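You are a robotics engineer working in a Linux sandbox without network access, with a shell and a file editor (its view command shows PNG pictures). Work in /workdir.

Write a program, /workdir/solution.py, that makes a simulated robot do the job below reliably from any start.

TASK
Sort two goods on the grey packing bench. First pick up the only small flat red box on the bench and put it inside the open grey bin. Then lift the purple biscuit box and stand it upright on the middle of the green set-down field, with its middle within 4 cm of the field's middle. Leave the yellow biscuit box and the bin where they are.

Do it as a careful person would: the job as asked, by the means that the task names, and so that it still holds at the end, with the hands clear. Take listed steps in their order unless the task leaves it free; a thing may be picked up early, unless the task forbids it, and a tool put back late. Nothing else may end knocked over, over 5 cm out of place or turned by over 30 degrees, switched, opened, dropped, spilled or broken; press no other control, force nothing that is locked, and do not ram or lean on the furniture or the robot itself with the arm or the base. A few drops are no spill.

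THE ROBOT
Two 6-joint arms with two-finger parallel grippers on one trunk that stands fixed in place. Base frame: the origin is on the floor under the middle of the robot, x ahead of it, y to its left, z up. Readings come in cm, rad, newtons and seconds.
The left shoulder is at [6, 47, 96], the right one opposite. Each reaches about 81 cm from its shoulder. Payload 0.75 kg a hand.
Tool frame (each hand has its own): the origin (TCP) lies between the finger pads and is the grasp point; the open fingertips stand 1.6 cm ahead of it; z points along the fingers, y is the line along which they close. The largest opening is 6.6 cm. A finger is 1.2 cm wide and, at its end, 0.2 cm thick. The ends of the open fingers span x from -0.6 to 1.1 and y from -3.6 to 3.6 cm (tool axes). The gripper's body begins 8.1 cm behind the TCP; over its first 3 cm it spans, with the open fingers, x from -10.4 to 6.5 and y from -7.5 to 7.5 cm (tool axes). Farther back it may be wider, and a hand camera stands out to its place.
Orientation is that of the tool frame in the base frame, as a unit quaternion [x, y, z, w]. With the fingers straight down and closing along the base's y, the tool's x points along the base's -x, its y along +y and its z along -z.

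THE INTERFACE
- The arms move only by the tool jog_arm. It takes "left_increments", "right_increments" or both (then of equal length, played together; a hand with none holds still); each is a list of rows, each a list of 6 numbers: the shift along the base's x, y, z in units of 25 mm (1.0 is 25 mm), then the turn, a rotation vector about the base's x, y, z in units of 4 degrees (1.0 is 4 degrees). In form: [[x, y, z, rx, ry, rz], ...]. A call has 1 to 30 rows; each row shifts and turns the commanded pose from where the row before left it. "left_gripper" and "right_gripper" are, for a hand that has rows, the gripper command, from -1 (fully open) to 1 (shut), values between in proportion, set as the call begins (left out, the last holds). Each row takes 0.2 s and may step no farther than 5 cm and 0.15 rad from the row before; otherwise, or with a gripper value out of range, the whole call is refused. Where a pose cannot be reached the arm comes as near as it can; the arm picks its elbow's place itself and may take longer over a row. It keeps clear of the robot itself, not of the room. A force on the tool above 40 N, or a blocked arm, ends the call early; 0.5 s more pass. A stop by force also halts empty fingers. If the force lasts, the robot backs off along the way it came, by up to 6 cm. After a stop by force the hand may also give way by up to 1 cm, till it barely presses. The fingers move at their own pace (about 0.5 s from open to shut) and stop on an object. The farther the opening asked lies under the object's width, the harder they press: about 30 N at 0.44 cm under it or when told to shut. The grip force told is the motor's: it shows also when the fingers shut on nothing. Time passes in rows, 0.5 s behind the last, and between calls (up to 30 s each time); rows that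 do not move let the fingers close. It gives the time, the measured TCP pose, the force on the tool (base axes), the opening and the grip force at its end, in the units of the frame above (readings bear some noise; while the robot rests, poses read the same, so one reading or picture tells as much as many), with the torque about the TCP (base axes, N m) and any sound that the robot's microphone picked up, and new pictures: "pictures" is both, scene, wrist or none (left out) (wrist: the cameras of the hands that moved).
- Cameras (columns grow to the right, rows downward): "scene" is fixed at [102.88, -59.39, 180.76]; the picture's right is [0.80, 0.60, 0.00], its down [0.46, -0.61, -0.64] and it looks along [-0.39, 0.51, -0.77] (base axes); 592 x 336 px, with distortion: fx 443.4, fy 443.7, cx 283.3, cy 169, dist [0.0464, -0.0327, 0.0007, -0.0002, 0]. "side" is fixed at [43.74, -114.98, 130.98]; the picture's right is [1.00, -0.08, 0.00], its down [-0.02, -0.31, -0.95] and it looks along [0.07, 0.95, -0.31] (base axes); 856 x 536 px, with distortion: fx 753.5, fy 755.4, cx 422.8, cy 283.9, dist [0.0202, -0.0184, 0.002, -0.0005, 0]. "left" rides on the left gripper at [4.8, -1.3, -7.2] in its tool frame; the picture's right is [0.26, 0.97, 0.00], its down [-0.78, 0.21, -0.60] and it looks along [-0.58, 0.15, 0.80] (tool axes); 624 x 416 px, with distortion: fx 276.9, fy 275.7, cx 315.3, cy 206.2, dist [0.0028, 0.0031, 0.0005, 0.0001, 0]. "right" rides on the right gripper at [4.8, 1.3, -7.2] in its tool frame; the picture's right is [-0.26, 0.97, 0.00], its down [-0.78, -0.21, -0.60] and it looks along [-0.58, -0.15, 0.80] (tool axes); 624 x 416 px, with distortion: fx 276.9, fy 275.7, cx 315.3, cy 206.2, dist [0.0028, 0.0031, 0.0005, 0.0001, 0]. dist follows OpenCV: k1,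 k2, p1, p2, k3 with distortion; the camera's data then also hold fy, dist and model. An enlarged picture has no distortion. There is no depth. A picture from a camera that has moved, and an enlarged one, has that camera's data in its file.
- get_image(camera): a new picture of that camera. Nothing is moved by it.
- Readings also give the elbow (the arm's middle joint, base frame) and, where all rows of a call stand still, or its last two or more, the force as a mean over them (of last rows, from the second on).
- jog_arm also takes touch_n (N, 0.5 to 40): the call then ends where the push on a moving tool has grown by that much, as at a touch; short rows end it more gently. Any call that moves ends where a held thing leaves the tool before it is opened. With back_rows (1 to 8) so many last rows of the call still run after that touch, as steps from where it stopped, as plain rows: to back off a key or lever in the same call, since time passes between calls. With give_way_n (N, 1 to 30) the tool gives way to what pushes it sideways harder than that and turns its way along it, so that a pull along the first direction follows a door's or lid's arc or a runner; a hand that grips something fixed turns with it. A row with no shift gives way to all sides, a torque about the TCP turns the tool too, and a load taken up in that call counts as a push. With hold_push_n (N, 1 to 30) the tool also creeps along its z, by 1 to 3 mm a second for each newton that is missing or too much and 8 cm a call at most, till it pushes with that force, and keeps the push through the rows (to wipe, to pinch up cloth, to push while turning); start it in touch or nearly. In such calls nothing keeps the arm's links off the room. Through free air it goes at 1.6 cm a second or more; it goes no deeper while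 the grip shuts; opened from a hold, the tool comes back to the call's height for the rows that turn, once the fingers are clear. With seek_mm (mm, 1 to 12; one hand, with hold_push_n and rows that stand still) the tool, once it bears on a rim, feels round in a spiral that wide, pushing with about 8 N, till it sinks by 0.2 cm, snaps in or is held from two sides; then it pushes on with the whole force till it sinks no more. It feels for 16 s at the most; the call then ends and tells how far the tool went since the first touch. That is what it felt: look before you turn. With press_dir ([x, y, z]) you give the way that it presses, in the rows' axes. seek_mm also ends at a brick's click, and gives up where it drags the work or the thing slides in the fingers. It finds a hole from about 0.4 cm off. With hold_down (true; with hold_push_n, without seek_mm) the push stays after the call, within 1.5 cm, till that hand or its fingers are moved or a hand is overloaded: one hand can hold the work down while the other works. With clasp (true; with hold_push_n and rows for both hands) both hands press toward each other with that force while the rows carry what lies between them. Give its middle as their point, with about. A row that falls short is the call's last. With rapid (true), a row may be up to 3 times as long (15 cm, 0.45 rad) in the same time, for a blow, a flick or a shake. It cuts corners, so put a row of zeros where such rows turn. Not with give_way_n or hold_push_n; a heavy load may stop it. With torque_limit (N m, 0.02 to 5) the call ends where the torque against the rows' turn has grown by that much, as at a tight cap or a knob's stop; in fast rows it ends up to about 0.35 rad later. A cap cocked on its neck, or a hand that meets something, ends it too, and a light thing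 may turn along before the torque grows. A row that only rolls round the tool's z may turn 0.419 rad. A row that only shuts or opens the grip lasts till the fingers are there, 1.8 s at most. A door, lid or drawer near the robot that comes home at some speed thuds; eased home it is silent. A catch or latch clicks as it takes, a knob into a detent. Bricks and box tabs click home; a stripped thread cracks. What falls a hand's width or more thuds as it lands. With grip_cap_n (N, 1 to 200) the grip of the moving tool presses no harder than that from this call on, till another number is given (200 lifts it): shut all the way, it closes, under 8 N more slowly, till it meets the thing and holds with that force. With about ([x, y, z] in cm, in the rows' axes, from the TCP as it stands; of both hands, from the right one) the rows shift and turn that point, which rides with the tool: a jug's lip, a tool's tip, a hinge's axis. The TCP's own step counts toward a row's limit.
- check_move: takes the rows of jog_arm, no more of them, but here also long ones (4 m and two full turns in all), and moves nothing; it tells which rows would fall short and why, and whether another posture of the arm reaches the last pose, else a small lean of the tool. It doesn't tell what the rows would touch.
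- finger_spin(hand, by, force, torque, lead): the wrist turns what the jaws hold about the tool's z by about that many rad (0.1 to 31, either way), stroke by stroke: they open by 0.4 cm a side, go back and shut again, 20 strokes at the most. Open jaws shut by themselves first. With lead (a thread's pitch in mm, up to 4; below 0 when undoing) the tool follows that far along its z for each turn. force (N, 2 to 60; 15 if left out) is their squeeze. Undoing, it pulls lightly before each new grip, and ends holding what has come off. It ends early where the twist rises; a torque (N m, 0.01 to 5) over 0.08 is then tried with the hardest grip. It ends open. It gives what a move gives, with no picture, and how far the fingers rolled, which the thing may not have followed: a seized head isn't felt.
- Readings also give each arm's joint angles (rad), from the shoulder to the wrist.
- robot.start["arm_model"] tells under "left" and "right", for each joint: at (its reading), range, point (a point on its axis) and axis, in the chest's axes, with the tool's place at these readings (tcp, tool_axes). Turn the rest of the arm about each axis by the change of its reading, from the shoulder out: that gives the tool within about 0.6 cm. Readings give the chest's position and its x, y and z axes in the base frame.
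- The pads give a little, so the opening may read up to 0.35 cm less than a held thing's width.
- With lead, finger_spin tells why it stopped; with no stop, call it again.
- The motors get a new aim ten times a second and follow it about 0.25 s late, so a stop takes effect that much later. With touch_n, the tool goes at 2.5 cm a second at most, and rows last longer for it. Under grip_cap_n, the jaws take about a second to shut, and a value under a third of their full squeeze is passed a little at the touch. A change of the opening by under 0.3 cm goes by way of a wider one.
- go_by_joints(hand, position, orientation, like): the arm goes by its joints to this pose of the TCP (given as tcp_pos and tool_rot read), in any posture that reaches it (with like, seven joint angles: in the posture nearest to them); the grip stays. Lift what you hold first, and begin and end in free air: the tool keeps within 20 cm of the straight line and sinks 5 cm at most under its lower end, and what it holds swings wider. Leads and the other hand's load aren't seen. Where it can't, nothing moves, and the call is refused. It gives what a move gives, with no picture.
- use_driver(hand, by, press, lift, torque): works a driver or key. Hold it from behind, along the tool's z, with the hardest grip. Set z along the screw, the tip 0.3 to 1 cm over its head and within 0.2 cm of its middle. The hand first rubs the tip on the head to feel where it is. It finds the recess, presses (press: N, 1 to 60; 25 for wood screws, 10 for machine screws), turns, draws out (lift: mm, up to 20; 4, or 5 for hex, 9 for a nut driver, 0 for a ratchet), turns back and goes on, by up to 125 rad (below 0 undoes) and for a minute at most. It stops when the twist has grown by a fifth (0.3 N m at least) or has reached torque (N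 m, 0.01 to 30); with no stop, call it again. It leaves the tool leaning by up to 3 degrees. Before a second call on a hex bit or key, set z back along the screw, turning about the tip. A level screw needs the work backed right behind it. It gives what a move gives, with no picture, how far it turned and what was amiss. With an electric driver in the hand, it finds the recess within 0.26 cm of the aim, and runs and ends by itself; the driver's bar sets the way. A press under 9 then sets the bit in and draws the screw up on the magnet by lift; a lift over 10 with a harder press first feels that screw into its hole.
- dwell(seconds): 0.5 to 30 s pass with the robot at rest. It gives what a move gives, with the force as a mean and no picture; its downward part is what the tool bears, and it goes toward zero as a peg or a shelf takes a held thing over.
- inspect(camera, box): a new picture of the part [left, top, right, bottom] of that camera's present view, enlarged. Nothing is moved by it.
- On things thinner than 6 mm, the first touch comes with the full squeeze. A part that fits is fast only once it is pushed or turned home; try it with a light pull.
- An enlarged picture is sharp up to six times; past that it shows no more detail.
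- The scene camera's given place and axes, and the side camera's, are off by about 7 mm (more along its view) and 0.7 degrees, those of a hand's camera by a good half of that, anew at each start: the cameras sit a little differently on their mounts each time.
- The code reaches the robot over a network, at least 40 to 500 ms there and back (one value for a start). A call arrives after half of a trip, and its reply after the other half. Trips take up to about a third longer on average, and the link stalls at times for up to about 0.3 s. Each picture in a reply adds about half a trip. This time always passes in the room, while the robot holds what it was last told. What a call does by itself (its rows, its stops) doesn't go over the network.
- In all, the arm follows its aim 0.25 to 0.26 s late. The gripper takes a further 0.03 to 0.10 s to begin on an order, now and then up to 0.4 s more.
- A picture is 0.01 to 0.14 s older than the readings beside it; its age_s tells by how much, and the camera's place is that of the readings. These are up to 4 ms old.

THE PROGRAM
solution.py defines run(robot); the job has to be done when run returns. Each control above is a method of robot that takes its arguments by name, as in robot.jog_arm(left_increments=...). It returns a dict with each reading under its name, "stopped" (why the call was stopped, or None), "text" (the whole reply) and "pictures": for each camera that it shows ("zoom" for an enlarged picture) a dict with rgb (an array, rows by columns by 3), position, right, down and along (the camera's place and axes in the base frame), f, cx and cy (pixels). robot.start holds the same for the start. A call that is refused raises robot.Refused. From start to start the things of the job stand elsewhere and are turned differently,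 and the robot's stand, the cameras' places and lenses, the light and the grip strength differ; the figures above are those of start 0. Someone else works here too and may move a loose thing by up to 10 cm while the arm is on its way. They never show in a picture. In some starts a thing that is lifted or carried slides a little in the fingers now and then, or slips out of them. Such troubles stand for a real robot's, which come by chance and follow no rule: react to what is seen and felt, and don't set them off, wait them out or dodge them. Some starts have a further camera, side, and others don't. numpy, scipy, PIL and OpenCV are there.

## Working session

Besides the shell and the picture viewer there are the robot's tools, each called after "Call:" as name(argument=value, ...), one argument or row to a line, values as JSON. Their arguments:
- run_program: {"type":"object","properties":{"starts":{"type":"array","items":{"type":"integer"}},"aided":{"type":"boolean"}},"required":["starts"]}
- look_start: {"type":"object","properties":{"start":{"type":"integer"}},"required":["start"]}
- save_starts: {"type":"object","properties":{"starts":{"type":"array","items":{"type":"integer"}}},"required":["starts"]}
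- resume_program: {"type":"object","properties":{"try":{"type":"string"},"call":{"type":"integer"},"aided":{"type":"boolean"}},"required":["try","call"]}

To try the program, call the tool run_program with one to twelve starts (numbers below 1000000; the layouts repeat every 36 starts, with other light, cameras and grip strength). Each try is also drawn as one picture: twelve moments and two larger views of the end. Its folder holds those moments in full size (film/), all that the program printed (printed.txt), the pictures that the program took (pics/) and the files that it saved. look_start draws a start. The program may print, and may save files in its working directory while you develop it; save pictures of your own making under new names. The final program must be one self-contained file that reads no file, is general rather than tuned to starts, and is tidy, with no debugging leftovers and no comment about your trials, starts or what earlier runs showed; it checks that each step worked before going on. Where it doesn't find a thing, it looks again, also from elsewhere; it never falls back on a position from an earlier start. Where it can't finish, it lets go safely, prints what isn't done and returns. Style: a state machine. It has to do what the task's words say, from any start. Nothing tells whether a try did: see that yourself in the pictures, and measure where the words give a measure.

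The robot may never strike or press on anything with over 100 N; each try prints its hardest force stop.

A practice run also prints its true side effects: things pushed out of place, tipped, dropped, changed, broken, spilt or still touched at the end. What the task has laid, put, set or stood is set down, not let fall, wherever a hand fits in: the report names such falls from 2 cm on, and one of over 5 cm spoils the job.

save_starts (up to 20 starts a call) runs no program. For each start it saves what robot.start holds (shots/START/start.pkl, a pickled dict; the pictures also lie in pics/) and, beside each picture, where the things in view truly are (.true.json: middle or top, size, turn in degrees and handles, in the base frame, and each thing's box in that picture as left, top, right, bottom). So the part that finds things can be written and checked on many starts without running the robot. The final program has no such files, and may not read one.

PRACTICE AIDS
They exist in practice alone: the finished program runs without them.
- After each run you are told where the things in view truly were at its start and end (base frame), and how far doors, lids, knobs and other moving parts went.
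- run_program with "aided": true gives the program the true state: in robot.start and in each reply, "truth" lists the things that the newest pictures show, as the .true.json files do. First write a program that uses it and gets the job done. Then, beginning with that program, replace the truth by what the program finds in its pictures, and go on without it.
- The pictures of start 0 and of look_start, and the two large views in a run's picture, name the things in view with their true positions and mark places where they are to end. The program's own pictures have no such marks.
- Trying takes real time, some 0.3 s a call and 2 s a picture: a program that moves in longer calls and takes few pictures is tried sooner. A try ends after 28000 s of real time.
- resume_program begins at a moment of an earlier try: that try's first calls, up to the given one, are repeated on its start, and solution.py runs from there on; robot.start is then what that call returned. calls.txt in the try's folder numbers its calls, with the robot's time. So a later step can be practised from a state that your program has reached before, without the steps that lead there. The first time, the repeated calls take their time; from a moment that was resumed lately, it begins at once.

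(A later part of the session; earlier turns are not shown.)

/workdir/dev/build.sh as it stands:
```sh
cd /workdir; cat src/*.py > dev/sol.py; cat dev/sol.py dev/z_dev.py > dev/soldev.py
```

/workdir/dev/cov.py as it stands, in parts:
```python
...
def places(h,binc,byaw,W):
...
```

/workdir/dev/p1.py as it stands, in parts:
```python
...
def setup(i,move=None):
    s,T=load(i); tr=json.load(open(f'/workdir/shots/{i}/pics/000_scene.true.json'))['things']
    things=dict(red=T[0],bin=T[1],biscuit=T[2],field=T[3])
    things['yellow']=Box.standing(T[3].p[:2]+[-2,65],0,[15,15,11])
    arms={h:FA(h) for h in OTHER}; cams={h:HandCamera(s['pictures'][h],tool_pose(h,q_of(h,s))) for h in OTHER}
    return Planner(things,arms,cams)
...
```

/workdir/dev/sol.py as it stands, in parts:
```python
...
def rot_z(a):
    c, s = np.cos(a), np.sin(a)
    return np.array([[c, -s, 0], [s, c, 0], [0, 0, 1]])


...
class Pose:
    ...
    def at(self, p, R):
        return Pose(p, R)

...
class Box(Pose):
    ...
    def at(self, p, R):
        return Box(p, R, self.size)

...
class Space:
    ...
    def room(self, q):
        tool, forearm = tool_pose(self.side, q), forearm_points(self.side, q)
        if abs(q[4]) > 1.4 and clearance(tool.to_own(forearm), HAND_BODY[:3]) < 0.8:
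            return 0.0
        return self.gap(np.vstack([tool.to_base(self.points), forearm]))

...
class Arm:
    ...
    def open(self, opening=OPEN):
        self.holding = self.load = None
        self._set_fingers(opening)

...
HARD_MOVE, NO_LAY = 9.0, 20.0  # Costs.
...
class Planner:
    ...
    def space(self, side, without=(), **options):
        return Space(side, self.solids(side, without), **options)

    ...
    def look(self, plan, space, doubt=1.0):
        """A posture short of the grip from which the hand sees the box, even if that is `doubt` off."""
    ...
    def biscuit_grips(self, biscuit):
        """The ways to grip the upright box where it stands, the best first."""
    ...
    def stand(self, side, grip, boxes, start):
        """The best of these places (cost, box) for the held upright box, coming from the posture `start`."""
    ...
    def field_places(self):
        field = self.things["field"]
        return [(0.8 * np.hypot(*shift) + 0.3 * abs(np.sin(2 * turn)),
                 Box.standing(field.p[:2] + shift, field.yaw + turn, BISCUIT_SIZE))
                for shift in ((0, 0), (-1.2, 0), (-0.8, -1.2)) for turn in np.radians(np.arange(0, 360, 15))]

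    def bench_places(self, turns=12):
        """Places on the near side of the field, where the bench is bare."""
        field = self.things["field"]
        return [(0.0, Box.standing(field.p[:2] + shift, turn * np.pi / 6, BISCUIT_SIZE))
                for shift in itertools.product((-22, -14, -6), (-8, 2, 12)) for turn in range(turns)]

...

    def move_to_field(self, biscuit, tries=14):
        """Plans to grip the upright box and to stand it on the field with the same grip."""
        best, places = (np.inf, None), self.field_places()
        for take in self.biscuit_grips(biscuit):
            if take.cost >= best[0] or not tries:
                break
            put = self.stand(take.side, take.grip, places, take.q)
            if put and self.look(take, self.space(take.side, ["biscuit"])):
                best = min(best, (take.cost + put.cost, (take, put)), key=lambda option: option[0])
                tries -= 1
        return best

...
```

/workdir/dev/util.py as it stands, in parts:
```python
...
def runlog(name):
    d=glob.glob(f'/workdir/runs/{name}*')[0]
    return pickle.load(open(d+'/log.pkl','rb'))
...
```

```bash
cd /workdir/dev && cat > /tmp/t.py <<'E'
import sys; sys.path.insert(0,'/workdir/dev')
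from p1 import *
np.set_printoptions(precision=2,suppress=True,linewidth=200)
P=setup(13); del P.things['red']
G=P.biscuit_grips(P.things['biscuit'])
print(len(G))
for g in G[:25]:
    sp=P.space(g.side,['biscuit']); lk=P.look(g,sp)
    put=P.stand(g.side,g.grip,P.field_places(),g.q)
    putb=P.stand(g.side,g.grip,P.bench_places(),g.q)
    print(g.side,'%.1f'%g.cost,g.grip.p,g.grip.R[:,2],'room %.1f'%sp.room(g.q),'look',lk and round(lk.cost,1),'put',put and round(put.cost,1),'bench',putb and (round(putb.cost,1),putb.box.p))
on=[(P.move_to_field(b,tries=1)[0],b) for _,b in P.bench_places(turns=6)]
print(np.array([c for c,b in on]).reshape(9,6))
E
python /tmp/t.py
```

```text
52
left 0.2 [0.  0.  3.5] [ 0.  0. -1.] room 7.4 look 0.4 put None bench None
left 0.2 [0.  0.  3.5] [-0.  0. -1.] room 7.4 look 0.4 put None bench None
left 0.3 [0.  0.  3.5] [ 0.  0. -1.] room 7.4 look 0.4 put None bench None
left 0.3 [0.  0.  3.5] [-0.  0. -1.] room 7.4 look 0.4 put None bench None
left 0.4 [0.  0.  3.5] [ 0.26  0.   -0.97] room 7.2 look 0.4 put None bench None
left 0.4 [0.  0.  3.5] [ 0.26  0.   -0.97] room 7.3 look 0.4 put None bench None
left 0.4 [-2.   0.   3.5] [ 0.  0. -1.] room 7.4 look 0.2 put None bench None
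left 0.4 [2.  0.  3.5] [-0.  0. -1.] room 7.4 look 0.4 put None bench None
left 0.5 [-2.   0.   3.5] [ 0.  0. -1.] room 7.4 look 0.4 put None bench None
left 0.5 [2.  0.  3.5] [-0.  0. -1.] room 7.4 look 0.2 put None bench None
left 0.6 [-2.   0.   3.5] [ 0.26  0.   -0.97] room 7.0 look 0.4 put None bench (np.float64(1.7), array([ 32.5, -11. ,  82. ]))
left 0.6 [0.  0.  3.5] [-0.26  0.   -0.97] room 7.3 look 0.4 put None bench None
left 0.6 [-2.   0.   3.5] [ 0.26  0.   -0.97] room 7.2 look 0.4 put None bench None
left 0.7 [0.  0.  3.5] [ 0.5   0.   -0.87] room 4.4 look 0.3 put None bench (np.float64(1.0), array([ 32.5, -11. ,  82. ]))
left 0.7 [0.  0.  3.5] [-0.26  0.   -0.97] room 7.2 look 3.1 put None bench None
left 0.9 [0.  0.  3.5] [ 0.5   0.   -0.87] room 4.4 look 0.3 put None bench (np.float64(1.2), array([ 32.5, -11. ,  82. ]))
left 0.9 [-2.   0.   3.5] [ 0.5   0.   -0.87] room 5.0 look 0.4 put None bench (np.float64(0.4), array([ 32.5, -11. ,  82. ]))
left 0.9 [0.  0.  3.5] [ 0.5   0.   -0.87] room 5.5 look 0.5 put None bench (np.float64(0.5), array([ 32.5, -11. ,  82. ]))
left 0.9 [-2.   0.   3.5] [ 0.5   0.   -0.87] room 4.4 look 0.4 put None bench (np.float64(0.5), array([ 32.5, -11. ,  82. ]))
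left 1.0 [-4.   0.   3.5] [ 0.  0. -1.] room 5.7 look 0.2 put None bench None
left 1.0 [4.  0.  3.5] [-0.  0. -1.] room 7.4 look 0.5 put None bench None
left 1.1 [-2.   0.   3.5] [ 0.5   0.   -0.87] room 4.4 look 0.4 put None bench (np.float64(0.6), array([ 32.5, -11. ,  82. ]))
left 1.1 [-2.   0.   3.5] [ 0.5   0.   -0.87] room 5.0 look 0.4 put None bench (np.float64(0.6), array([ 32.5, -11. ,  82. ]))
left 1.1 [0.  0.  3.5] [ 0.5   0.   -0.87] room 5.5 look 0.5 put None bench (np.float64(1.1), array([ 32.5, -11. ,  82. ]))
left 1.1 [-4.   0.   3.5] [ 0.  0. -1.] room 6.1 look 0.5 put None bench None
[[0.87 0.89 0.87 0.82 0.91 0.96]
 [0.88 0.83 0.86 0.81 0.83 0.9 ]
 [0.85 0.75 0.8  0.76 0.72 0.82]
 [0.74 0.8  0.75 0.71 0.81 0.84]
 [0.74 0.73 0.73 0.68 0.74 0.8 ]
 [0.73 0.67 0.7  0.65 0.66 0.74]
 [0.66 0.7  0.65 0.63 0.72 0.74]
 [0.62 0.64 0.62 0.58 0.66 0.71]
 [0.56 0.49 0.56 0.46 1.28 1.12]]
```

```bash
cd /workdir && python - <<'E'
p='src/e_plans.py'
s=open(p).read()
a=s.index('    def move_to_field(self')
s=s[:a]+'''    def move(self, biscuit, places, tries=14):
        """The cost of, and the plans for, gripping the upright box and standing it on one of the places."""
        best = (np.inf, None)
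        for take in self.biscuit_grips(biscuit):
            if take.cost >= best[0] or not tries:
                break
            put = self.stand(take.side, take.grip, places, take.q)
            if put and self.look(take, self.space(take.side, ["biscuit"])):
                best = min(best, (take.cost + put.cost, (take, put)), key=lambda option: option[0])
                tries -= 1
        return best

    def move_biscuit(self):
        """Plans to take the upright box to the field, or else to a place from which that can be done."""
        biscuit, field = self.things["biscuit"], self.field_places()
        cost, plans = self.move(biscuit, field)
        if cost < HARD_MOVE:
            return plans
        onward = [(self.move(box, field, tries=1)[0], box) for _, box in self.bench_places(turns=6)]
        stages = [(effort, box.at(box.p, rot_z(half_turn) @ box.R))
                  for effort, box in onward if effort < HARD_MOVE for half_turn in (0, np.pi)]
        staged_cost, staged_plans = self.move(biscuit, stages)
        return staged_plans if staged_cost + 2 < cost else plans


'''
s=s.replace("itertools.product((-22, -14, -6), (-8, 2, 12))","itertools.product((-22, -14, -6), (-8, 2, 12, 22))")
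open(p,'w').write(s)
E
sh dev/build.sh; cd dev; (python p1.py 13 9 31 7 > /tmp/o1 &  python p1.py 8 16 25 14 > /tmp/o2; wait); cat /tmp/o1 /tmp/o2; cd ..; cp dev/soldev.py solution.py; cp dev/sol.py dev/sol014.py
```

```text
13 r 4.3 hd  15 p[-3.6  0. ] pass 0.1 1.6 [ 37.   0. 100.] hd 180 p[ 3. -0.] lay l 1.3 sl 60 | B l 0.4 0.8 tilt 15 d 31 t 4 3 18
 9 r 3.9 hd   0 p[-3.5  0. ] pass 0.1 1.5 [ 37.  14. 100.] hd 180 p[ 3. -0.] lay l 1.1 sl 51 | B l 1.5 1.8 tilt 30 d 18 t 5 3 14
31 r 3.9 hd   0 p[-3.5  0. ] pass 0.1 1.4 [ 37.  14. 100.] hd 180 p[ 3. -0.] lay l 1.1 sl 51 | B l 1.2 1.6 tilt 42 d 31 t 1 3 13
 7 r 4.3 hd  15 p[-3.6  0. ] pass 0.1 1.6 [ 30.   0. 100.] hd 180 p[ 3. -0.] lay l 1.3 sl 67 | B r 1.8 0.4 tilt 42 d 0 t 8 3 1
 8 r 6.5 hd -60 p[-4.1  0. ] pass 0.2 1.7 [ 44.   0. 106.] hd 180 p[ 3. -0.] lay l 1.1 sl 51 | B r 0.8 0.8 tilt 30 d 0 t 4 4 1
16 l 5.6 hd-120 p[4.1 2.5] lay l 2.8 sl 73 | B r 0.3 0.5 tilt 15 d 0 t 12 1 2
25 r 4.3 hd -15 p[-3.6  0. ] pass 0.1 1.5 [ 44.  14. 106.] hd 180 p[ 3. -0.] lay l 1.1 sl 51 | B r 1.2 0.2 tilt 42 d 0 t 1 3 1
14 l 1.7 hd 180 p[ 3.5 -0. ] lay l 1.3 sl 60 | B r 0.8 0.4 tilt 30 d 0 t 2 0 0
```

Call:
run_program(
  starts=[0,9,10,13,14,15,16,17,18,19,20,21],
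)

```text
start 0: the program ran to its end; ended at 212 s after 122 calls; force stops 0; side effects: none; picture: runs/014_start0/film.png
truly, at the start (base frame, cm): small red box middle [52.2, -5.9, 88.5], turned 88.0 degrees; grey order bin middle [70.7, 23.5, 81.2], turned 169.0 degrees; biscuit box middle [52.2, -5.9, 82.0], turned -2.0 degrees; green set-down field top [64.5, -13.0, 76.5], turned -90.0 degrees; front clamp lever middle [68.3, -76.0, 84.1], turned to -25.0 degrees (shut -25.0, open 25.0)
truly, at the end (base frame, cm): small red box middle [71.1, 25.4, 78.0], turned -101.0 degrees; grey order bin middle [70.7, 23.5, 81.2], turned 169.0 degrees; biscuit box middle [64.6, -14.2, 82.0], turned 3.0 degrees; green set-down field top [64.5, -13.0, 76.5], turned -90.0 degrees
truly, parts that move: front clamp lever turns from -25 (shut) to 25 (open) degrees: -25 at the start, -25 to -25 on the way, -25 at the end; start button slides from 0 (shut) to 5 (open) mm: -0 at the start, -0 to -0 on the way, -0 at the end; shipping box lid turns from 0 (shut) to 112 (open) degrees: -0 at the start, -0 to -0 on the way, -0 at the end; stop button slides from 0 (shut) to 5 (open) mm: -0 at the start, -0 to -0 on the way, -0 at the end; jog button slides from 0 (shut) to 5 (open) mm: -0 at the start, -0 to -0 on the way, -0 at the end; main switch turns from 0 (shut) to 90 (open) degrees: 90 at the start, 90 to 90 on the way, 90 at the end; reset button slides from 0 (shut) to 5 (open) mm: -0 at the start, -0 to -0 on the way, -0 at the end; lane selector turns from -60 (shut) to 60 (open) degrees: -60 at the start, -60 to -60 on the way, -60 at the end
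The red box is in the bin and the purple box stands on the field.
su pir ror par ror lar su grb stb su t=211

start 9: the program ran to its end; ended at 239 s after 161 calls; force stops 0; side effects: none; picture: runs/014_start9/film.png
truly, at the start (base frame, cm): small red box middle [52.3, -1.3, 88.5], turned 59.0 degrees; grey order bin middle [51.6, 25.1, 81.2], turned 120.0 degrees; biscuit box middle [52.3, -1.3, 82.0], turned -31.0 degrees; green set-down field top [59.5, -18.0, 76.5], turned -90.0 degrees
truly, at the end (base frame, cm): small red box middle [56.0, 24.8, 78.0], turned -146.0 degrees; grey order bin middle [51.6, 25.1, 81.2], turned 120.0 degrees; biscuit box middle [59.7, -18.3, 82.0], turned -106.0 degrees; green set-down field top [59.5, -18.0, 76.5], turned -90.0 degrees; biscuit box middle [57.0, 57.6, 82.0], turned -84.0 degrees
truly, parts that move: reset button slides from 0 (shut) to 5 (open) mm: -0 at the start, -0 to -0 on the way, -0 at the end; stop button slides from 0 (shut) to 5 (open) mm: -0 at the start, -0 to -0 on the way, -0 at the end; emergency stop knob slides from 0 (shut) to 13 (open) mm: 0 at the start, 0 to 0 on the way, 0 at the end; front clamp lever turns from -25 (shut) to 25 (open) degrees: -25 at the start, -25 to -25 on the way, -25 at the end; start button slides from 0 (shut) to 5 (open) mm: -0 at the start, -0 to -0 on the way, -0 at the end; direction selector turns from -45 (shut) to 45 (open) degrees: 45 at the start, 45 to 45 on the way, 45 at the end; back clamp lever turns from -25 (shut) to 25 (open) degrees: -25 at the start, -25 to -25 on the way, -25 at the end; main switch turns from 0 (shut) to 90 (open) degrees: 90 at the start, 90 to 90 on the way, 90 at the end
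The red box is in the bin and the purple box stands on the field.
su pir ror par ror lar su grb stb su grb stb su t=238

start 10: the program ran to its end; ended at 212 s after 125 calls; force stops 0; side effects: none; picture: runs/014_start10/film.png
truly, at the start (base frame, cm): small red box middle [38.0, -22.4, 88.5], turned -47.0 degrees; grey order bin middle [61.7, 2.4, 81.2], turned 17.0 degrees; biscuit box middle [38.0, -22.4, 82.0], turned -137.0 degrees; green set-down field top [64.5, -23.0, 76.5], turned -90.0 degrees
truly, at the end (base frame, cm): small red box middle [61.7, 5.1, 78.0], turned 17.0 degrees; grey order bin middle [62.9, 2.2, 81.2], turned 15.0 degrees; biscuit box middle [65.2, -24.5, 82.0], turned 179.0 degrees; green set-down field top [64.5, -23.0, 76.5], turned -90.0 degrees
truly, parts that move: start button slides from 0 (shut) to 5 (open) mm: -0 at the start, -0 to -0 on the way, -0 at the end; stop button slides from 0 (shut) to 5 (open) mm: -0 at the start, -0 to -0 on the way, -0 at the end; jog button slides from 0 (shut) to 5 (open) mm: -0 at the start, -0 to -0 on the way, -0 at the end; shipping box lid turns from 0 (shut) to 112 (open) degrees: -0 at the start, -0 to -0 on the way, -0 at the end; main switch turns from 0 (shut) to 90 (open) degrees: 90 at the start, 90 to 90 on the way, 90 at the end; reset button slides from 0 (shut) to 5 (open) mm: -0 at the start, -0 to -0 on the way, -0 at the end; lane selector turns from -60 (shut) to 60 (open) degrees: -60 at the start, -60 to -60 on the way, -60 at the end
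The red box is in the bin and the purple box stands on the field.
su pir ror par ror lar su grb stb su t=212

start 13: the program ran to its end; ended at 290 s after 129 calls; force stops 0; side effects: none; picture: runs/014_start13/film.png
truly, at the start (base frame, cm): small red box middle [29.3, 5.2, 88.5], turned 70.0 degrees; grey order bin middle [40.0, 29.8, 81.2], turned 42.0 degrees; biscuit box middle [29.3, 5.2, 82.0], turned -20.0 degrees; green set-down field top [54.5, -23.0, 76.5], turned -90.0 degrees
truly, at the end (base frame, cm): small red box middle [38.0, 32.8, 78.0], turned -39.0 degrees; grey order bin middle [40.0, 29.8, 81.2], turned 42.0 degrees; biscuit box middle [54.5, -23.5, 82.0], turned -1.0 degrees; green set-down field top [54.5, -23.0, 76.5], turned -90.0 degrees; biscuit box middle [52.0, 60.1, 82.0], turned -84.0 degrees
truly, parts that move: shipping box lid turns from 0 (shut) to 112 (open) degrees: -0 at the start, -0 to -0 on the way, -0 at the end; start button slides from 0 (shut) to 5 (open) mm: -0 at the start, -0 to -0 on the way, -0 at the end; stop button slides from 0 (shut) to 5 (open) mm: -0 at the start, -0 to -0 on the way, -0 at the end; main switch turns from 0 (shut) to 90 (open) degrees: 90 at the start, 90 to 90 on the way, 90 at the end; jog button slides from 0 (shut) to 5 (open) mm: -0 at the start, -0 to -0 on the way, -0 at the end; lane selector turns from -60 (shut) to 60 (open) degrees: -60 at the start, -60 to -60 on the way, -60 at the end; reset button slides from 0 (shut) to 5 (open) mm: -0 at the start, -0 to -0 on the way, -0 at the end
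grip_biscuit: the purple box is no longer where the left hand saw it
The red box is in the bin and the purple box stands on the field.
su pir ror par ror lar su grb re su grb stb su t=288

start 14: the program ran to its end; ended at 141 s after 102 calls; force stops 0; side effects: none; picture: runs/014_start14/film.png
truly, at the start (base frame, cm): small red box middle [45.9, -7.6, 88.5], turned 133.0 degrees; grey order bin middle [57.3, 29.4, 81.2], turned 137.0 degrees; biscuit box middle [45.9, -7.6, 82.0], turned 43.0 degrees; green set-down field top [64.5, -23.0, 76.5], turned -90.0 degrees
truly, at the end (base frame, cm): small red box middle [61.4, 32.9, 78.0], turned -132.0 degrees; grey order bin middle [57.3, 29.4, 81.2], turned 137.0 degrees; biscuit box middle [64.9, -23.2, 82.0], turned -4.0 degrees; green set-down field top [64.5, -23.0, 76.5], turned -90.0 degrees
truly, parts that move: check scale tare button slides from 0 (shut) to 2 (open) mm: -0 at the start, -0 to -0 on the way, -0 at the end; shipping box lid turns from 0 (shut) to 112 (open) degrees: -0 at the start, -0 to -0 on the way, -0 at the end; start button slides from 0 (shut) to 5 (open) mm: -0 at the start, -0 to -0 on the way, -0 at the end; stop button slides from 0 (shut) to 5 (open) mm: -0 at the start, -0 to -0 on the way, -0 at the end; main switch turns from 0 (shut) to 90 (open) degrees: 90 at the start, 90 to 90 on the way, 90 at the end; jog button slides from 0 (shut) to 5 (open) mm: -0 at the start, -0 to -0 on the way, -0 at the end; lane selector turns from -60 (shut) to 60 (open) degrees: -60 at the start, -60 to -60 on the way, -60 at the end; reset button slides from 0 (shut) to 5 (open) mm: -0 at the start, -0 to -0 on the way, -0 at the end
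The red box is in the bin and the purple box stands on the field.
su pir ror lar su grb stb su t=141

start 15: the program ran to its end; ended at 146 s after 96 calls; force stops 0; side effects: none; picture: runs/014_start15/film.png
truly, at the start (base frame, cm): small red box middle [41.7, -8.0, 88.5], turned -176.0 degrees; grey order bin middle [44.3, 33.6, 81.2], turned -131.0 degrees; biscuit box middle [41.7, -8.0, 82.0], turned 94.0 degrees; green set-down field top [59.5, -18.0, 76.5], turned -90.0 degrees
truly, at the end (base frame, cm): small red box middle [45.0, 33.3, 78.0], turned -43.0 degrees; grey order bin middle [44.3, 33.6, 81.2], turned -131.0 degrees; biscuit box middle [60.3, -17.9, 82.0], turned 74.0 degrees; green set-down field top [59.5, -18.0, 76.5], turned -90.0 degrees; biscuit box middle [57.0, 61.9, 82.0], turned -84.0 degrees
truly, parts that move: shipping box lid turns from 0 (shut) to 112 (open) degrees: -0 at the start, -0 to -0 on the way, -0 at the end; start button slides from 0 (shut) to 5 (open) mm: -0 at the start, -0 to -0 on the way, -0 at the end; stop button slides from 0 (shut) to 5 (open) mm: -0 at the start, -0 to -0 on the way, -0 at the end; main switch turns from 0 (shut) to 90 (open) degrees: 90 at the start, 90 to 90 on the way, 90 at the end; jog button slides from 0 (shut) to 5 (open) mm: -0 at the start, -0 to -0 on the way, -0 at the end; reset button slides from 0 (shut) to 5 (open) mm: -0 at the start, -0 to -0 on the way, -0 at the end
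The red box is in the bin and the purple box stands on the field.
su pir ror lar su grb stb su t=146

start 16: the program ran to its end; ended at 183 s after 115 calls; force stops 0; side effects: none; picture: runs/014_start16/film.png
truly, at the start (base frame, cm): small red box middle [27.7, -13.3, 88.5], turned 30.0 degrees; grey order bin middle [44.8, 26.2, 81.2], turned -135.0 degrees; biscuit box middle [27.7, -13.3, 82.0], turned -60.0 degrees; green set-down field top [54.5, -18.0, 76.5], turned -90.0 degrees
truly, at the end (base frame, cm): small red box middle [48.1, 23.9, 78.0], turned 123.0 degrees; grey order bin middle [44.8, 26.2, 81.2], turned -135.0 degrees; biscuit box middle [54.5, -17.5, 82.0], turned 5.0 degrees; green set-down field top [54.5, -18.0, 76.5], turned -90.0 degrees; biscuit box middle [52.0, 58.4, 82.0], turned -84.0 degrees
truly, parts that move: check scale tare button slides from 0 (shut) to 2 (open) mm: -0 at the start, -0 to -0 on the way, -0 at the end; shipping box lid turns from 0 (shut) to 112 (open) degrees: -0 at the start, -0 to -0 on the way, -0 at the end; start button slides from 0 (shut) to 5 (open) mm: -0 at the start, -0 to -0 on the way, -0 at the end; stop button slides from 0 (shut) to 5 (open) mm: -0 at the start, -0 to -0 on the way, -0 at the end; main switch turns from 0 (shut) to 90 (open) degrees: 90 at the start, 90 to 90 on the way, 90 at the end
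stand_biscuit: the box has slid in the fingers
The red box is in the bin and the purple box stands on the field.
su pir ror lar su grb stb re stb su t=182

start 17: the program ran to its end; ended at 163 s after 120 calls; force stops 0; side effects: none; picture: runs/014_start17/film.png
truly, at the start (base frame, cm): small red box middle [37.9, -5.8, 88.5], turned 117.0 degrees; grey order bin middle [51.4, 21.6, 81.2], turned -74.0 degrees; biscuit box middle [37.9, -5.8, 82.0], turned 27.0 degrees; green set-down field top [59.5, -18.0, 76.5], turned -90.0 degrees
truly, at the end (base frame, cm): small red box middle [51.6, 21.6, 78.0], turned -163.0 degrees; grey order bin middle [51.4, 21.6, 81.2], turned -74.0 degrees; biscuit box middle [59.6, -18.5, 82.0], turned -4.0 degrees; green set-down field top [59.5, -18.0, 76.5], turned -90.0 degrees; biscuit box middle [57.0, 56.5, 82.0], turned -84.0 degrees
truly, parts that move: check scale tare button slides from 0 (shut) to 2 (open) mm: -0 at the start, -0 to -0 on the way, -0 at the end; shipping box lid turns from 0 (shut) to 112 (open) degrees: -0 at the start, -0 to -0 on the way, -0 at the end; start button slides from 0 (shut) to 5 (open) mm: -0 at the start, -0 to -0 on the way, -0 at the end; stop button slides from 0 (shut) to 5 (open) mm: -0 at the start, -0 to -0 on the way, -0 at the end; main switch turns from 0 (shut) to 90 (open) degrees: 90 at the start, 90 to 90 on the way, 90 at the end; jog button slides from 0 (shut) to 5 (open) mm: -0 at the start, -0 to -0 on the way, -0 at the end; lane selector turns from -60 (shut) to 60 (open) degrees: -60 at the start, -60 to -60 on the way, -60 at the end; reset button slides from 0 (shut) to 5 (open) mm: -0 at the start, -0 to -0 on the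 way, -0 at the end
The red box is in the bin and the purple box stands on the field.
su pir ror lar su grb stb su t=158

start 18: the program ran to its end; ended at 243 s after 159 calls; force stops 0; side effects: none; picture: runs/014_start18/film.png
truly, at the start (base frame, cm): small red box middle [53.1, -15.7, 88.5], turned -17.0 degrees; grey order bin middle [51.5, 26.2, 81.2], turned -145.0 degrees; biscuit box middle [53.1, -15.7, 82.0], turned -107.0 degrees; green set-down field top [64.5, -23.0, 76.5], turned -90.0 degrees; front clamp lever middle [68.3, -86.0, 84.1], turned to -25.0 degrees (shut -25.0, open 25.0)
truly, at the end (base frame, cm): small red box middle [52.9, 23.2, 78.0], turned 122.0 degrees; grey order bin middle [51.5, 26.2, 81.2], turned -145.0 degrees; biscuit box middle [64.2, -23.5, 82.0], turned -120.0 degrees; green set-down field top [64.5, -23.0, 76.5], turned -90.0 degrees
truly, parts that move: front clamp lever turns from -25 (shut) to 25 (open) degrees: -25 at the start, -25 to -25 on the way, -25 at the end; shipping box lid turns from 0 (shut) to 112 (open) degrees: -0 at the start, -0 to -0 on the way, -0 at the end; start button slides from 0 (shut) to 5 (open) mm: -0 at the start, -0 to -0 on the way, -0 at the end; stop button slides from 0 (shut) to 5 (open) mm: -0 at the start, -0 to -0 on the way, -0 at the end; jog button slides from 0 (shut) to 5 (open) mm: -0 at the start, -0 to -0 on the way, -0 at the end; main switch turns from 0 (shut) to 90 (open) degrees: 90 at the start, 90 to 90 on the way, 90 at the end; reset button slides from 0 (shut) to 5 (open) mm: -0 at the start, -0 to -0 on the way, -0 at the end; lane selector turns from -60 (shut) to 60 (open) degrees: -60 at the start, -60 to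 -60 on the way, -60 at the end
pass_red: it found no way there; nothing moved
pass_red: it found no way there; nothing moved
pass_red: it found no way there; nothing moved
pass_red: it found no way there; nothing moved
pass_red: it found no way there; nothing moved
pass_red: it found no way there; nothing moved
pass_red: it found no way there; nothing moved
The red box is in the bin and the purple box stands on the field.
su pir ror par re ror par re ror par re ror par re ror par re ror par re ror par re ror par re ror par ror lar su grb stb su t=242

start 19: the program ran to its end; ended at 231 s after 127 calls; force stops 1, the hardest at 40 N; side effects: none; picture: runs/014_start19/film.png
truly, at the start (base frame, cm): small red box middle [31.1, -30.8, 88.5], turned 119.0 degrees; grey order bin middle [45.2, 10.6, 81.2], turned 17.0 degrees; biscuit box middle [31.1, -30.8, 82.0], turned 29.0 degrees; green set-down field top [59.5, -18.0, 76.5], turned -90.0 degrees
truly, at the end (base frame, cm): small red box middle [48.1, 4.8, 78.0], turned 16.0 degrees; grey order bin middle [45.3, 10.6, 81.2], turned 18.0 degrees; biscuit box middle [59.6, -18.4, 82.0], turned 179.0 degrees; green set-down field top [59.5, -18.0, 76.5], turned -90.0 degrees
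truly, parts that move: stop button slides from 0 (shut) to 5 (open) mm: -0 at the start, -0 to -0 on the way, -0 at the end; jog button slides from 0 (shut) to 5 (open) mm: -0 at the start, -0 to -0 on the way, -0 at the end; start button slides from 0 (shut) to 5 (open) mm: -0 at the start, -0 to -0 on the way, -0 at the end; reset button slides from 0 (shut) to 5 (open) mm: -0 at the start, -0 to -0 on the way, -0 at the end; emergency stop knob slides from 0 (shut) to 13 (open) mm: 0 at the start, 0 to 0 on the way, 0 at the end; lane selector turns from -60 (shut) to 60 (open) degrees: -60 at the start, -60 to -60 on the way, -60 at the end; front clamp lever turns from -25 (shut) to 25 (open) degrees: -25 at the start, -25 to -25 on the way, -25 at the end; direction selector turns from -45 (shut) to 45 (open) degrees: 45 at the start, 45 to 45 on the way, 45 at the end
lay_red: the right arm was stopped: stopped in row 1 (right hand): the force on the tool passed its limit at 40 N (the readings are from after the stop); the commanded pose is now the measured one
The red box is in the bin and the purple box stands on the field.
su pir ror lar re ror lar su grb stb su t=228

start 20: the program ran to its end; ended at 235 s after 135 calls; force stops 0; side effects: none; picture: runs/014_start20/film.png
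truly, at the start (base frame, cm): small red box middle [35.2, -27.0, 88.5], turned -99.0 degrees; grey order bin middle [59.3, 7.7, 81.2], turned -120.0 degrees; biscuit box middle [35.2, -27.0, 82.0], turned 171.0 degrees; green set-down field top [59.5, -23.0, 76.5], turned -90.0 degrees
truly, at the end (base frame, cm): small red box middle [60.2, 6.3, 78.0], turned -30.0 degrees; grey order bin middle [59.3, 7.7, 81.2], turned -120.0 degrees; biscuit box middle [59.7, -23.2, 82.0], turned 180.0 degrees; green set-down field top [59.5, -23.0, 76.5], turned -90.0 degrees
truly, parts that move: start button slides from 0 (shut) to 5 (open) mm: -0 at the start, -0 to -0 on the way, -0 at the end; stop button slides from 0 (shut) to 5 (open) mm: -0 at the start, -0 to -0 on the way, -0 at the end; jog button slides from 0 (shut) to 5 (open) mm: -0 at the start, -0 to -0 on the way, -0 at the end; shipping box lid turns from 0 (shut) to 112 (open) degrees: -0 at the start, -0 to -0 on the way, -0 at the end; main switch turns from 0 (shut) to 90 (open) degrees: 90 at the start, 90 to 90 on the way, 90 at the end; lane selector turns from -60 (shut) to 60 (open) degrees: -60 at the start, -60 to -60 on the way, -60 at the end; reset button slides from 0 (shut) to 5 (open) mm: -0 at the start, -0 to -0 on the way, -0 at the end
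grip_biscuit: the purple box is no longer where the right hand saw it
The red box is in the bin and the purple box stands on the field.
su pir ror par ror lar su grb re su grb stb su t=234

start 21: the program ran to its end; ended at 140 s after 95 calls; force stops 0; side effects: none; picture: runs/014_start21/film.png
truly, at the start (base frame, cm): small red box middle [45.9, -18.4, 88.5], turned -63.0 degrees; grey order bin middle [46.4, 31.0, 81.2], turned -87.0 degrees; biscuit box middle [45.9, -18.4, 82.0], turned -153.0 degrees; green set-down field top [59.5, -18.0, 76.5], turned -90.0 degrees; start button middle [74.0, -38.8, 82.9], slid to -0.0 (shut 0.0, open 0.5); shipping box lid middle [79.2, -18.0, 85.3], turned to -0.0 degrees (shut 0.0, open 112.0)
truly, at the end (base frame, cm): small red box middle [49.3, 31.1, 78.0], turned 2.0 degrees; grey order bin middle [46.4, 31.0, 81.2], turned -87.0 degrees; biscuit box middle [59.5, -16.8, 82.0], turned 179.0 degrees; green set-down field top [59.5, -18.0, 76.5], turned -90.0 degrees; biscuit box middle [57.0, 52.2, 82.0], turned -84.0 degrees
truly, parts that move: start button slides from 0 (shut) to 5 (open) mm: -0 at the start, -0 to -0 on the way, -0 at the end; shipping box lid turns from 0 (shut) to 112 (open) degrees: -0 at the start, -0 to -0 on the way, -0 at the end; check scale tare button slides from 0 (shut) to 2 (open) mm: -0 at the start, -0 to -0 on the way, -0 at the end; stop button slides from 0 (shut) to 5 (open) mm: -0 at the start, -0 to -0 on the way, -0 at the end; main switch turns from 0 (shut) to 90 (open) degrees: 90 at the start, 90 to 90 on the way, 90 at the end; jog button slides from 0 (shut) to 5 (open) mm: -0 at the start, -0 to -0 on the way, -0 at the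 end; lane selector turns from -60 (shut) to 60 (open) degrees: -60 at the start, -60 to -60 on the way, -60 at the end; reset button slides from 0 (shut) to 5 (open) mm: -0 at the start, -0 to -0 on the way, -0 at the end
The red box is in the bin and the purple box stands on the field.
su pir ror lar su grb stb su t=139
```

```bash
cd /workdir; f(){ cut -c1-175 | sed 's/dq \[[^]]*\] way [-+]* //'; }; echo == 19; awk '/STATE route_red/{c++} c>=1' runs/014_start19/trace.txt | awk '/STATE recover/{n++} {print} n&&/STATE lay_red/{exit}' | f | grep -v " n1 at" ; grep -B5 '!!' runs/014_start19/trace.txt | f; echo == 16; awk '/STATE grip_biscuit/{c++} c>=1' runs/014_start16/trace.txt | grep -v " n1 at" | f | head -30; echo; for d in runs/014_*; do echo -n "$(basename $d): "; grep -E "fingers (left|right) 0" $d/trace.txt | awk '{printf "%s:%s@%s ", substr($3,1,1), $5, $6}' | cut -c1-260; echo; done | grep .
```

```text
== 19
STATE route_red #22 t=51
  hold #23 x [0.02 0.03 0.16] [ 0.01 -1.35  0.33] [0.91] [42] o 1.89
  find_bin #24 [43.75 10.4  81.25] yaw 108 tilt 0.0 q 0.93
  plan lay right cost 3.1 at [46.78  4.44 87.08] z [ 0.37  0.42 -0.83] grip [-5.33  0.6   0.04] [ 0.96 -0.28 -0.  ] box [49.16  5.85 82.48] yaw 18 tilt 60.0
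STATE lay_red #24 t=51
   #25 57 r n8 at [ 28.52 -34.16 106.21] err [-0.11  0.24 -0.08] F [10.8, -1.9, -3.6] o 1.89
   #26 62 r n24 at [ 46.11   3.67 109.07] err [0.06 0.18 0.22] F [-4.3, -5.8, -0.2] o 1.89
   #27 64 r n6 at [46.72  4.32 98.96] err [-0.06 -0.12 -0.12] F [3.1, 4.3, 6.5] o 1.89
  hold #28 x [-0.3  -0.03  0.61] [-0.42 -1.54 -0.3 ] [0.98] [57] o 1.89
  find_bin #29 [43.75 10.4  81.25] yaw 108 tilt 0.0 q 0.82
  reframe scene [ 1.54  1.11 -0.  ] now [-0.67  1.03  0.  ]
  compare_load #30 scene [(1.0, 68), (0.47, 35), (0.1, 8), (1.0, 68), (1.0, 68)]
   #31 70 r n4 at [48.15  5.3  98.64] err [ 0.05 -0.13 -0.04] F [-23.0, -26.9, -8.2] o 1.89
   !! jog_arm stopped in row 1 (right hand): the force on the tool passed its limit at 40 N (the readings are from after the stop); the commanded pose is now the measured one 
lay_red: the right arm was stopped: stopped in row 1 (right hand): the force on the tool passed its limit at 40 N (the readings are from after the stop); the commanded pose is
STATE recover #32 t=72
   #35 76 r n4 at [ 47.76   5.17 101.1 ] err [0.02 0.11 1.89] F [13.1, 14.5, -1.4] o 1.89
   #36 78 r n4 at [ 47.62   4.86 100.07] err [-0.12 -0.2   0.86] F [-20.2, -25.7, -9.5] o 1.89
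STATE route_red #36 t=78
  hold #37 x [-0.19 -0.01  0.54] [-0.23 -0.41 -0.04] [0.96] [65] o 1.89
  find_bin #38 [45.29 11.51 81.25] yaw 108 tilt 0.0 q 0.85
  plan lay right cost 3.9 at [46.27  4.8  87.24] z [ 0.46  0.48 -0.74] grip [-6.55  0.68 -0.08] [ 0.95 -0.31  0.01] box [49.91  6.7  82.1 ] yaw 18 tilt 51.0
  plan hand_over right cost 0.2 at [ 44.47   7.43 105.92] z [0.14 0.99 0.01] grip [-6.55  0.68 -0.08] [ 0.95 -0.31  0.01] box [ 44.  14. 106.] yaw 100 tilt 0.0
  plan hand_over left cost 1.6 at [ 43.21  18.48 106.  ] z [ 0.17 -0.98  0.  ] grip [ 4.55 -0.    0.  ] [-1.  0.  0.] box [ 44.  14. 106.] yaw 100 tilt 0.0
STATE lay_red #38 t=78
  hold #28 x [-0.3  -0.03  0.61] [-0.42 -1.54 -0.3 ] [0.98] [57] o 1.89
  find_bin #29 [43.75 10.4  81.25] yaw 108 tilt 0.0 q 0.82
  reframe scene [ 1.54  1.11 -0.  ] now [-0.67  1.03  0.  ]
  compare_load #30 scene [(1.0, 68), (0.47, 35), (0.1, 8), (1.0, 68), (1.0, 68)]
   #31 70 r n4 at [48.15  5.3  98.64] err [ 0.05 -0.13 -0.04] F [-23.0, -26.9, -8.2] o 1.89
   !! jog_arm stopped in row 1 (right hand): the force on the tool passed its limit at 40 N (the readings are from after the stop); the commanded pose is now the measured one 
== 16
STATE grip_biscuit #66 t=111
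  plan move_biscuit right cost 0.3 at [ 27.97 -14.89  85.5 ] z [ 0.13 -0.22 -0.97] grip [0.  0.  3.5] [-0.26  0.   -0.97] box [ 27.97 -14.89  82.  ] yaw 121 tilt 0.0
  plan move_biscuit right cost 0.5 at [ 54.55 -18.59  85.5 ] z [ 0.26 -0.   -0.97] grip [0.  0.  3.5] [-0.26  0.   -0.97] box [ 54.55 -18.59  82.  ] yaw 180 tilt 0.0
   #67 123 r n19 at [ 28.29 -15.26  97.02] err [ 0.04  0.09 -0.01] F [-7.1, -13.3, -3.4] o 6.61
  refit #68 right ['biscuit'] [ 27.46 -12.59  81.78] yaw 115 tilt 1.2 d [-0.51  2.3  -0.22] match [0.99] [87] mount [ 0.32  0.29 -0.74]
  reframe scene [-0.3   1.37 -0.13] now [ 0.65 -2.02  0.  ]
  compare_cameras #69 [1.] [128]
   #70 127 r n9 at [ 26.85 -11.48  90.12] err [-0.07  0.11 -0.03] F [-6.1, -14.6, 0.5] o 6.61
  refit #72 right ['biscuit'] [ 27.09 -12.76  81.59] yaw 115 tilt 1.8 d [-0.37 -0.17 -0.19] match [0.91] [52] mount [ 0.32  0.29 -0.74]
  refit #75 right ['biscuit'] [ 27.09 -12.93  81.53] yaw 115 tilt 2.4 d [ 0.   -0.16 -0.06] match [1.] [60] mount [ 0.32  0.29 -0.74]
  feel None
   #83 fingers right 0.0 5.86 15.2
   #84 142 r n7 at [ 27.05 -13.13  89.71] err [-0.03 -0.04 -0.24] F [-0.8, -1.3, -11.1] o 5.86
STATE stand_biscuit #84 t=142
  hold #85 x [ 0.22 -0.    1.96] [-0.21 10.41  0.07] [0.68] [36] o 5.86
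  plan stand right cost 1.6 at [ 54.5  -17.24  87.38] z [ 0.08  0.   -1.  ] grip [-0.25  0.02  5.38] [-0.08 -0.   -1.  ] box [ 54.25 -17.22  82.  ] yaw 180 tilt 0.0
   #86 144 r n5 at [ 27.34 -12.62  95.67] err [ 0.08  0.07 -0.05] F [0.5, 1.8, -9.9] o 5.86
   #87 149 r n22 at [ 54.4  -17.21  92.28] err [-0.11  0.03 -0.1 ] F [-11.6, -6.1, -0.1] o 5.86
  hold #88 x [-0.89 -0.01  1.51] [-0.21 -9.51 -0.33] [0.98] [53] o 5.86
  reframe scene [-0.35  0.45 -0.  ] now [ 0.3  -1.57  0.  ]
  compare_load #89 scene [(1.0, 95), (1.0, 95), (1.0, 95), (1.0, 95), (1.0, 95)]
stand_biscuit: the box has slid in the fingers
STATE recover #89 t=149
   #92 155 r n5 at [ 54.53 -17.26  94.85] err [ 0.05  0.03 -0.19] F [-22.4, -13.4, -6.9] o 5.86
STATE stand_biscuit #92 t=155
  hold #93 x [-0.06 -0.    0.05] [-0.12 -0.29 -0.11] [0.98] [54] o 5.86
  plan stand right cost 0.3 at [ 53.77 -16.86  89.09] z [ 0.25  0.01 -0.97] grip [0.13 0.09 7.09] [-0.25 -0.01 -0.97] box [ 53.9  -16.77  82.  ] yaw 180 tilt 0.0
   #94 157 r n7 at [ 53.72 -16.82  93.76] err [-0.06  0.04 -0.33] F [24.7, 16.9, 1.5] o 5.86
  hold #95 x [ 0. -0.  0.] [-0.03 -0.01 -0.04] [0.96] [53] o 5.86
  reframe scene [ 0.11 -0.22 -0.  ] now [ 0.41 -1.79  0.  ]

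014_start0: r:1.95@23.3 l:1.89@23.6 r:5.83@17.6 
014_start10: r:1.94@19.8 l:1.88@21.2 r:5.91@15.8 
014_start13: r:1.89@21.5 l:1.9@22.1 r:5.81@18.3 
014_start14: l:1.91@19.6 r:5.84@15.3 
014_start15: l:1.89@25.4 r:5.88@15.1 
014_start16: l:1.89@26.7 r:5.86@15.2 
014_start17: l:1.96@21.3 r:5.87@18.0 
014_start18: r:1.92@19.1 l:1.88@19.3 r:5.84@15.9 
014_start19: r:1.89@20.9 r:5.88@16.4 
014_start20: r:1.92@19.2 l:1.88@20.8 r:5.85@15.5 
014_start21: l:1.92@20.8 r:5.88@16.2 
014_start9: r:1.97@20.0 l:2.0@19.5 l:5.85@15.7 r:5.84@15.3 
```

```bash
cd /workdir && python - <<'E'
import sys; sys.path.insert(0,'/workdir/dev')
from util import *
L=runlog('014_start18')
prev=None
for k,(n,kw,r) in enumerate(L[1]):
    if n=='go_by_joints' and k>2: 
        h=kw['hand']; print(k+1,h,'from',np.round(prev[h+'_joint angles'],2),'to',np.round(kw['like'],2),np.round(kw['position'],1), 'REFUSED' if isinstance(r,str) else 'ok')
    if isinstance(r,dict) and 'left_tcp_pos' in r: prev=r
E
grep -h "swing" runs/01[34]_*/trace.txt | wc -l
```

```text
24 right from [ 1.06  0.56  0.    1.66 -1.76  1.4   0.79] to [ 0.98  0.47  0.    1.55 -1.51  0.69  0.29] [49.9 -5.  99.6] ok
25 right from [ 0.98  0.52  0.    1.57 -1.51  0.7   0.29] to [ 0.9   0.43  0.    1.46 -1.26 -0.   -0.19] [ 46.8   4.1 105.4] REFUSED
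30 right from [ 0.98  0.52  0.    1.57 -1.51  0.7   0.29] to [ 0.89  0.43  0.    1.45 -1.26 -0.01 -0.2 ] [ 46.9   4.2 105.4] REFUSED
35 right from [ 0.98  0.52  0.    1.56 -1.51  0.7   0.29] to [ 0.88  0.54  0.    1.43 -1.36 -0.19 -0.17] [45.6  6.6 99.7] REFUSED
40 right from [ 0.98  0.51  0.    1.56 -1.51  0.7   0.29] to [ 0.89  0.43  0.    1.44 -1.26 -0.02 -0.2 ] [ 47.    4.3 105.8] REFUSED
46 right from [ 0.97  0.36  0.    1.55 -1.48  0.7   0.27] to [ 0.95  0.39  0.    1.61 -1.09 -0.07 -0.4 ] [ 41.7   4.6 101.6] REFUSED
51 right from [ 0.97  0.36  0.    1.55 -1.48  0.7   0.27] to [ 0.94  0.41  0.    1.58 -1.17 -0.02 -0.3 ] [ 42.9   4.2 101. ] REFUSED
56 right from [ 0.97  0.36  0.    1.54 -1.48  0.7   0.27] to [ 0.88  0.47  0.    1.43 -1.28 -0.04 -0.19] [ 47.5   4.6 103.7] REFUSED
61 right from [ 0.97  0.35  0.    1.54 -1.48  0.7   0.27] to [ 0.83  0.39  0.    1.65 -1.34  0.09 -0.12] [48.7 -2.9 99. ] ok
62 right from [ 0.83  0.39  0.    1.65 -1.39  0.09 -0.08] to [ 0.69  0.42  0.    1.75 -1.2  -0.51 -0.51] [45.5 -2.4 96.9] REFUSED
67 right from [ 0.83  0.39  0.    1.65 -1.38  0.09 -0.09] to [ 0.87  0.48  0.    1.65 -1.07 -0.38 -0.55] [40.9  4.8 97.2] ok
68 right from [ 0.87  0.48  0.    1.65 -1.07 -0.36 -0.56] to [ 0.91  0.57  0.    1.63 -0.77 -0.85 -1.01] [ 35.9   8.8 101.3] ok
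79 right from [ 0.82  0.44  0.    1.91 -0.8  -0.98 -1.08] to [ 0.54  0.18  0.    1.85 -0.6  -0.3  -0.8 ] [ 53.6 -14.8 107.2] ok
80 right from [ 0.54  0.22  0.    1.86 -0.59 -0.3  -0.82] to [ 0.26 -0.04  0.    1.81 -0.4   0.39 -0.53] [ 56.  -36.9 109.9] ok
81 right from [ 0.26 -0.    0.    1.83 -0.4   0.38 -0.53] to [-0.02 -0.26  0.    1.77 -0.2   1.07 -0.26] [ 44.5 -51.3 111.6] ok
82 right from [-0.02 -0.23  0.    1.79 -0.2   1.07 -0.26] to [-0.3  -0.47  0.    1.73  0.    1.76  0.  ] [ 27.8 -53.7 114.7] ok
76
```

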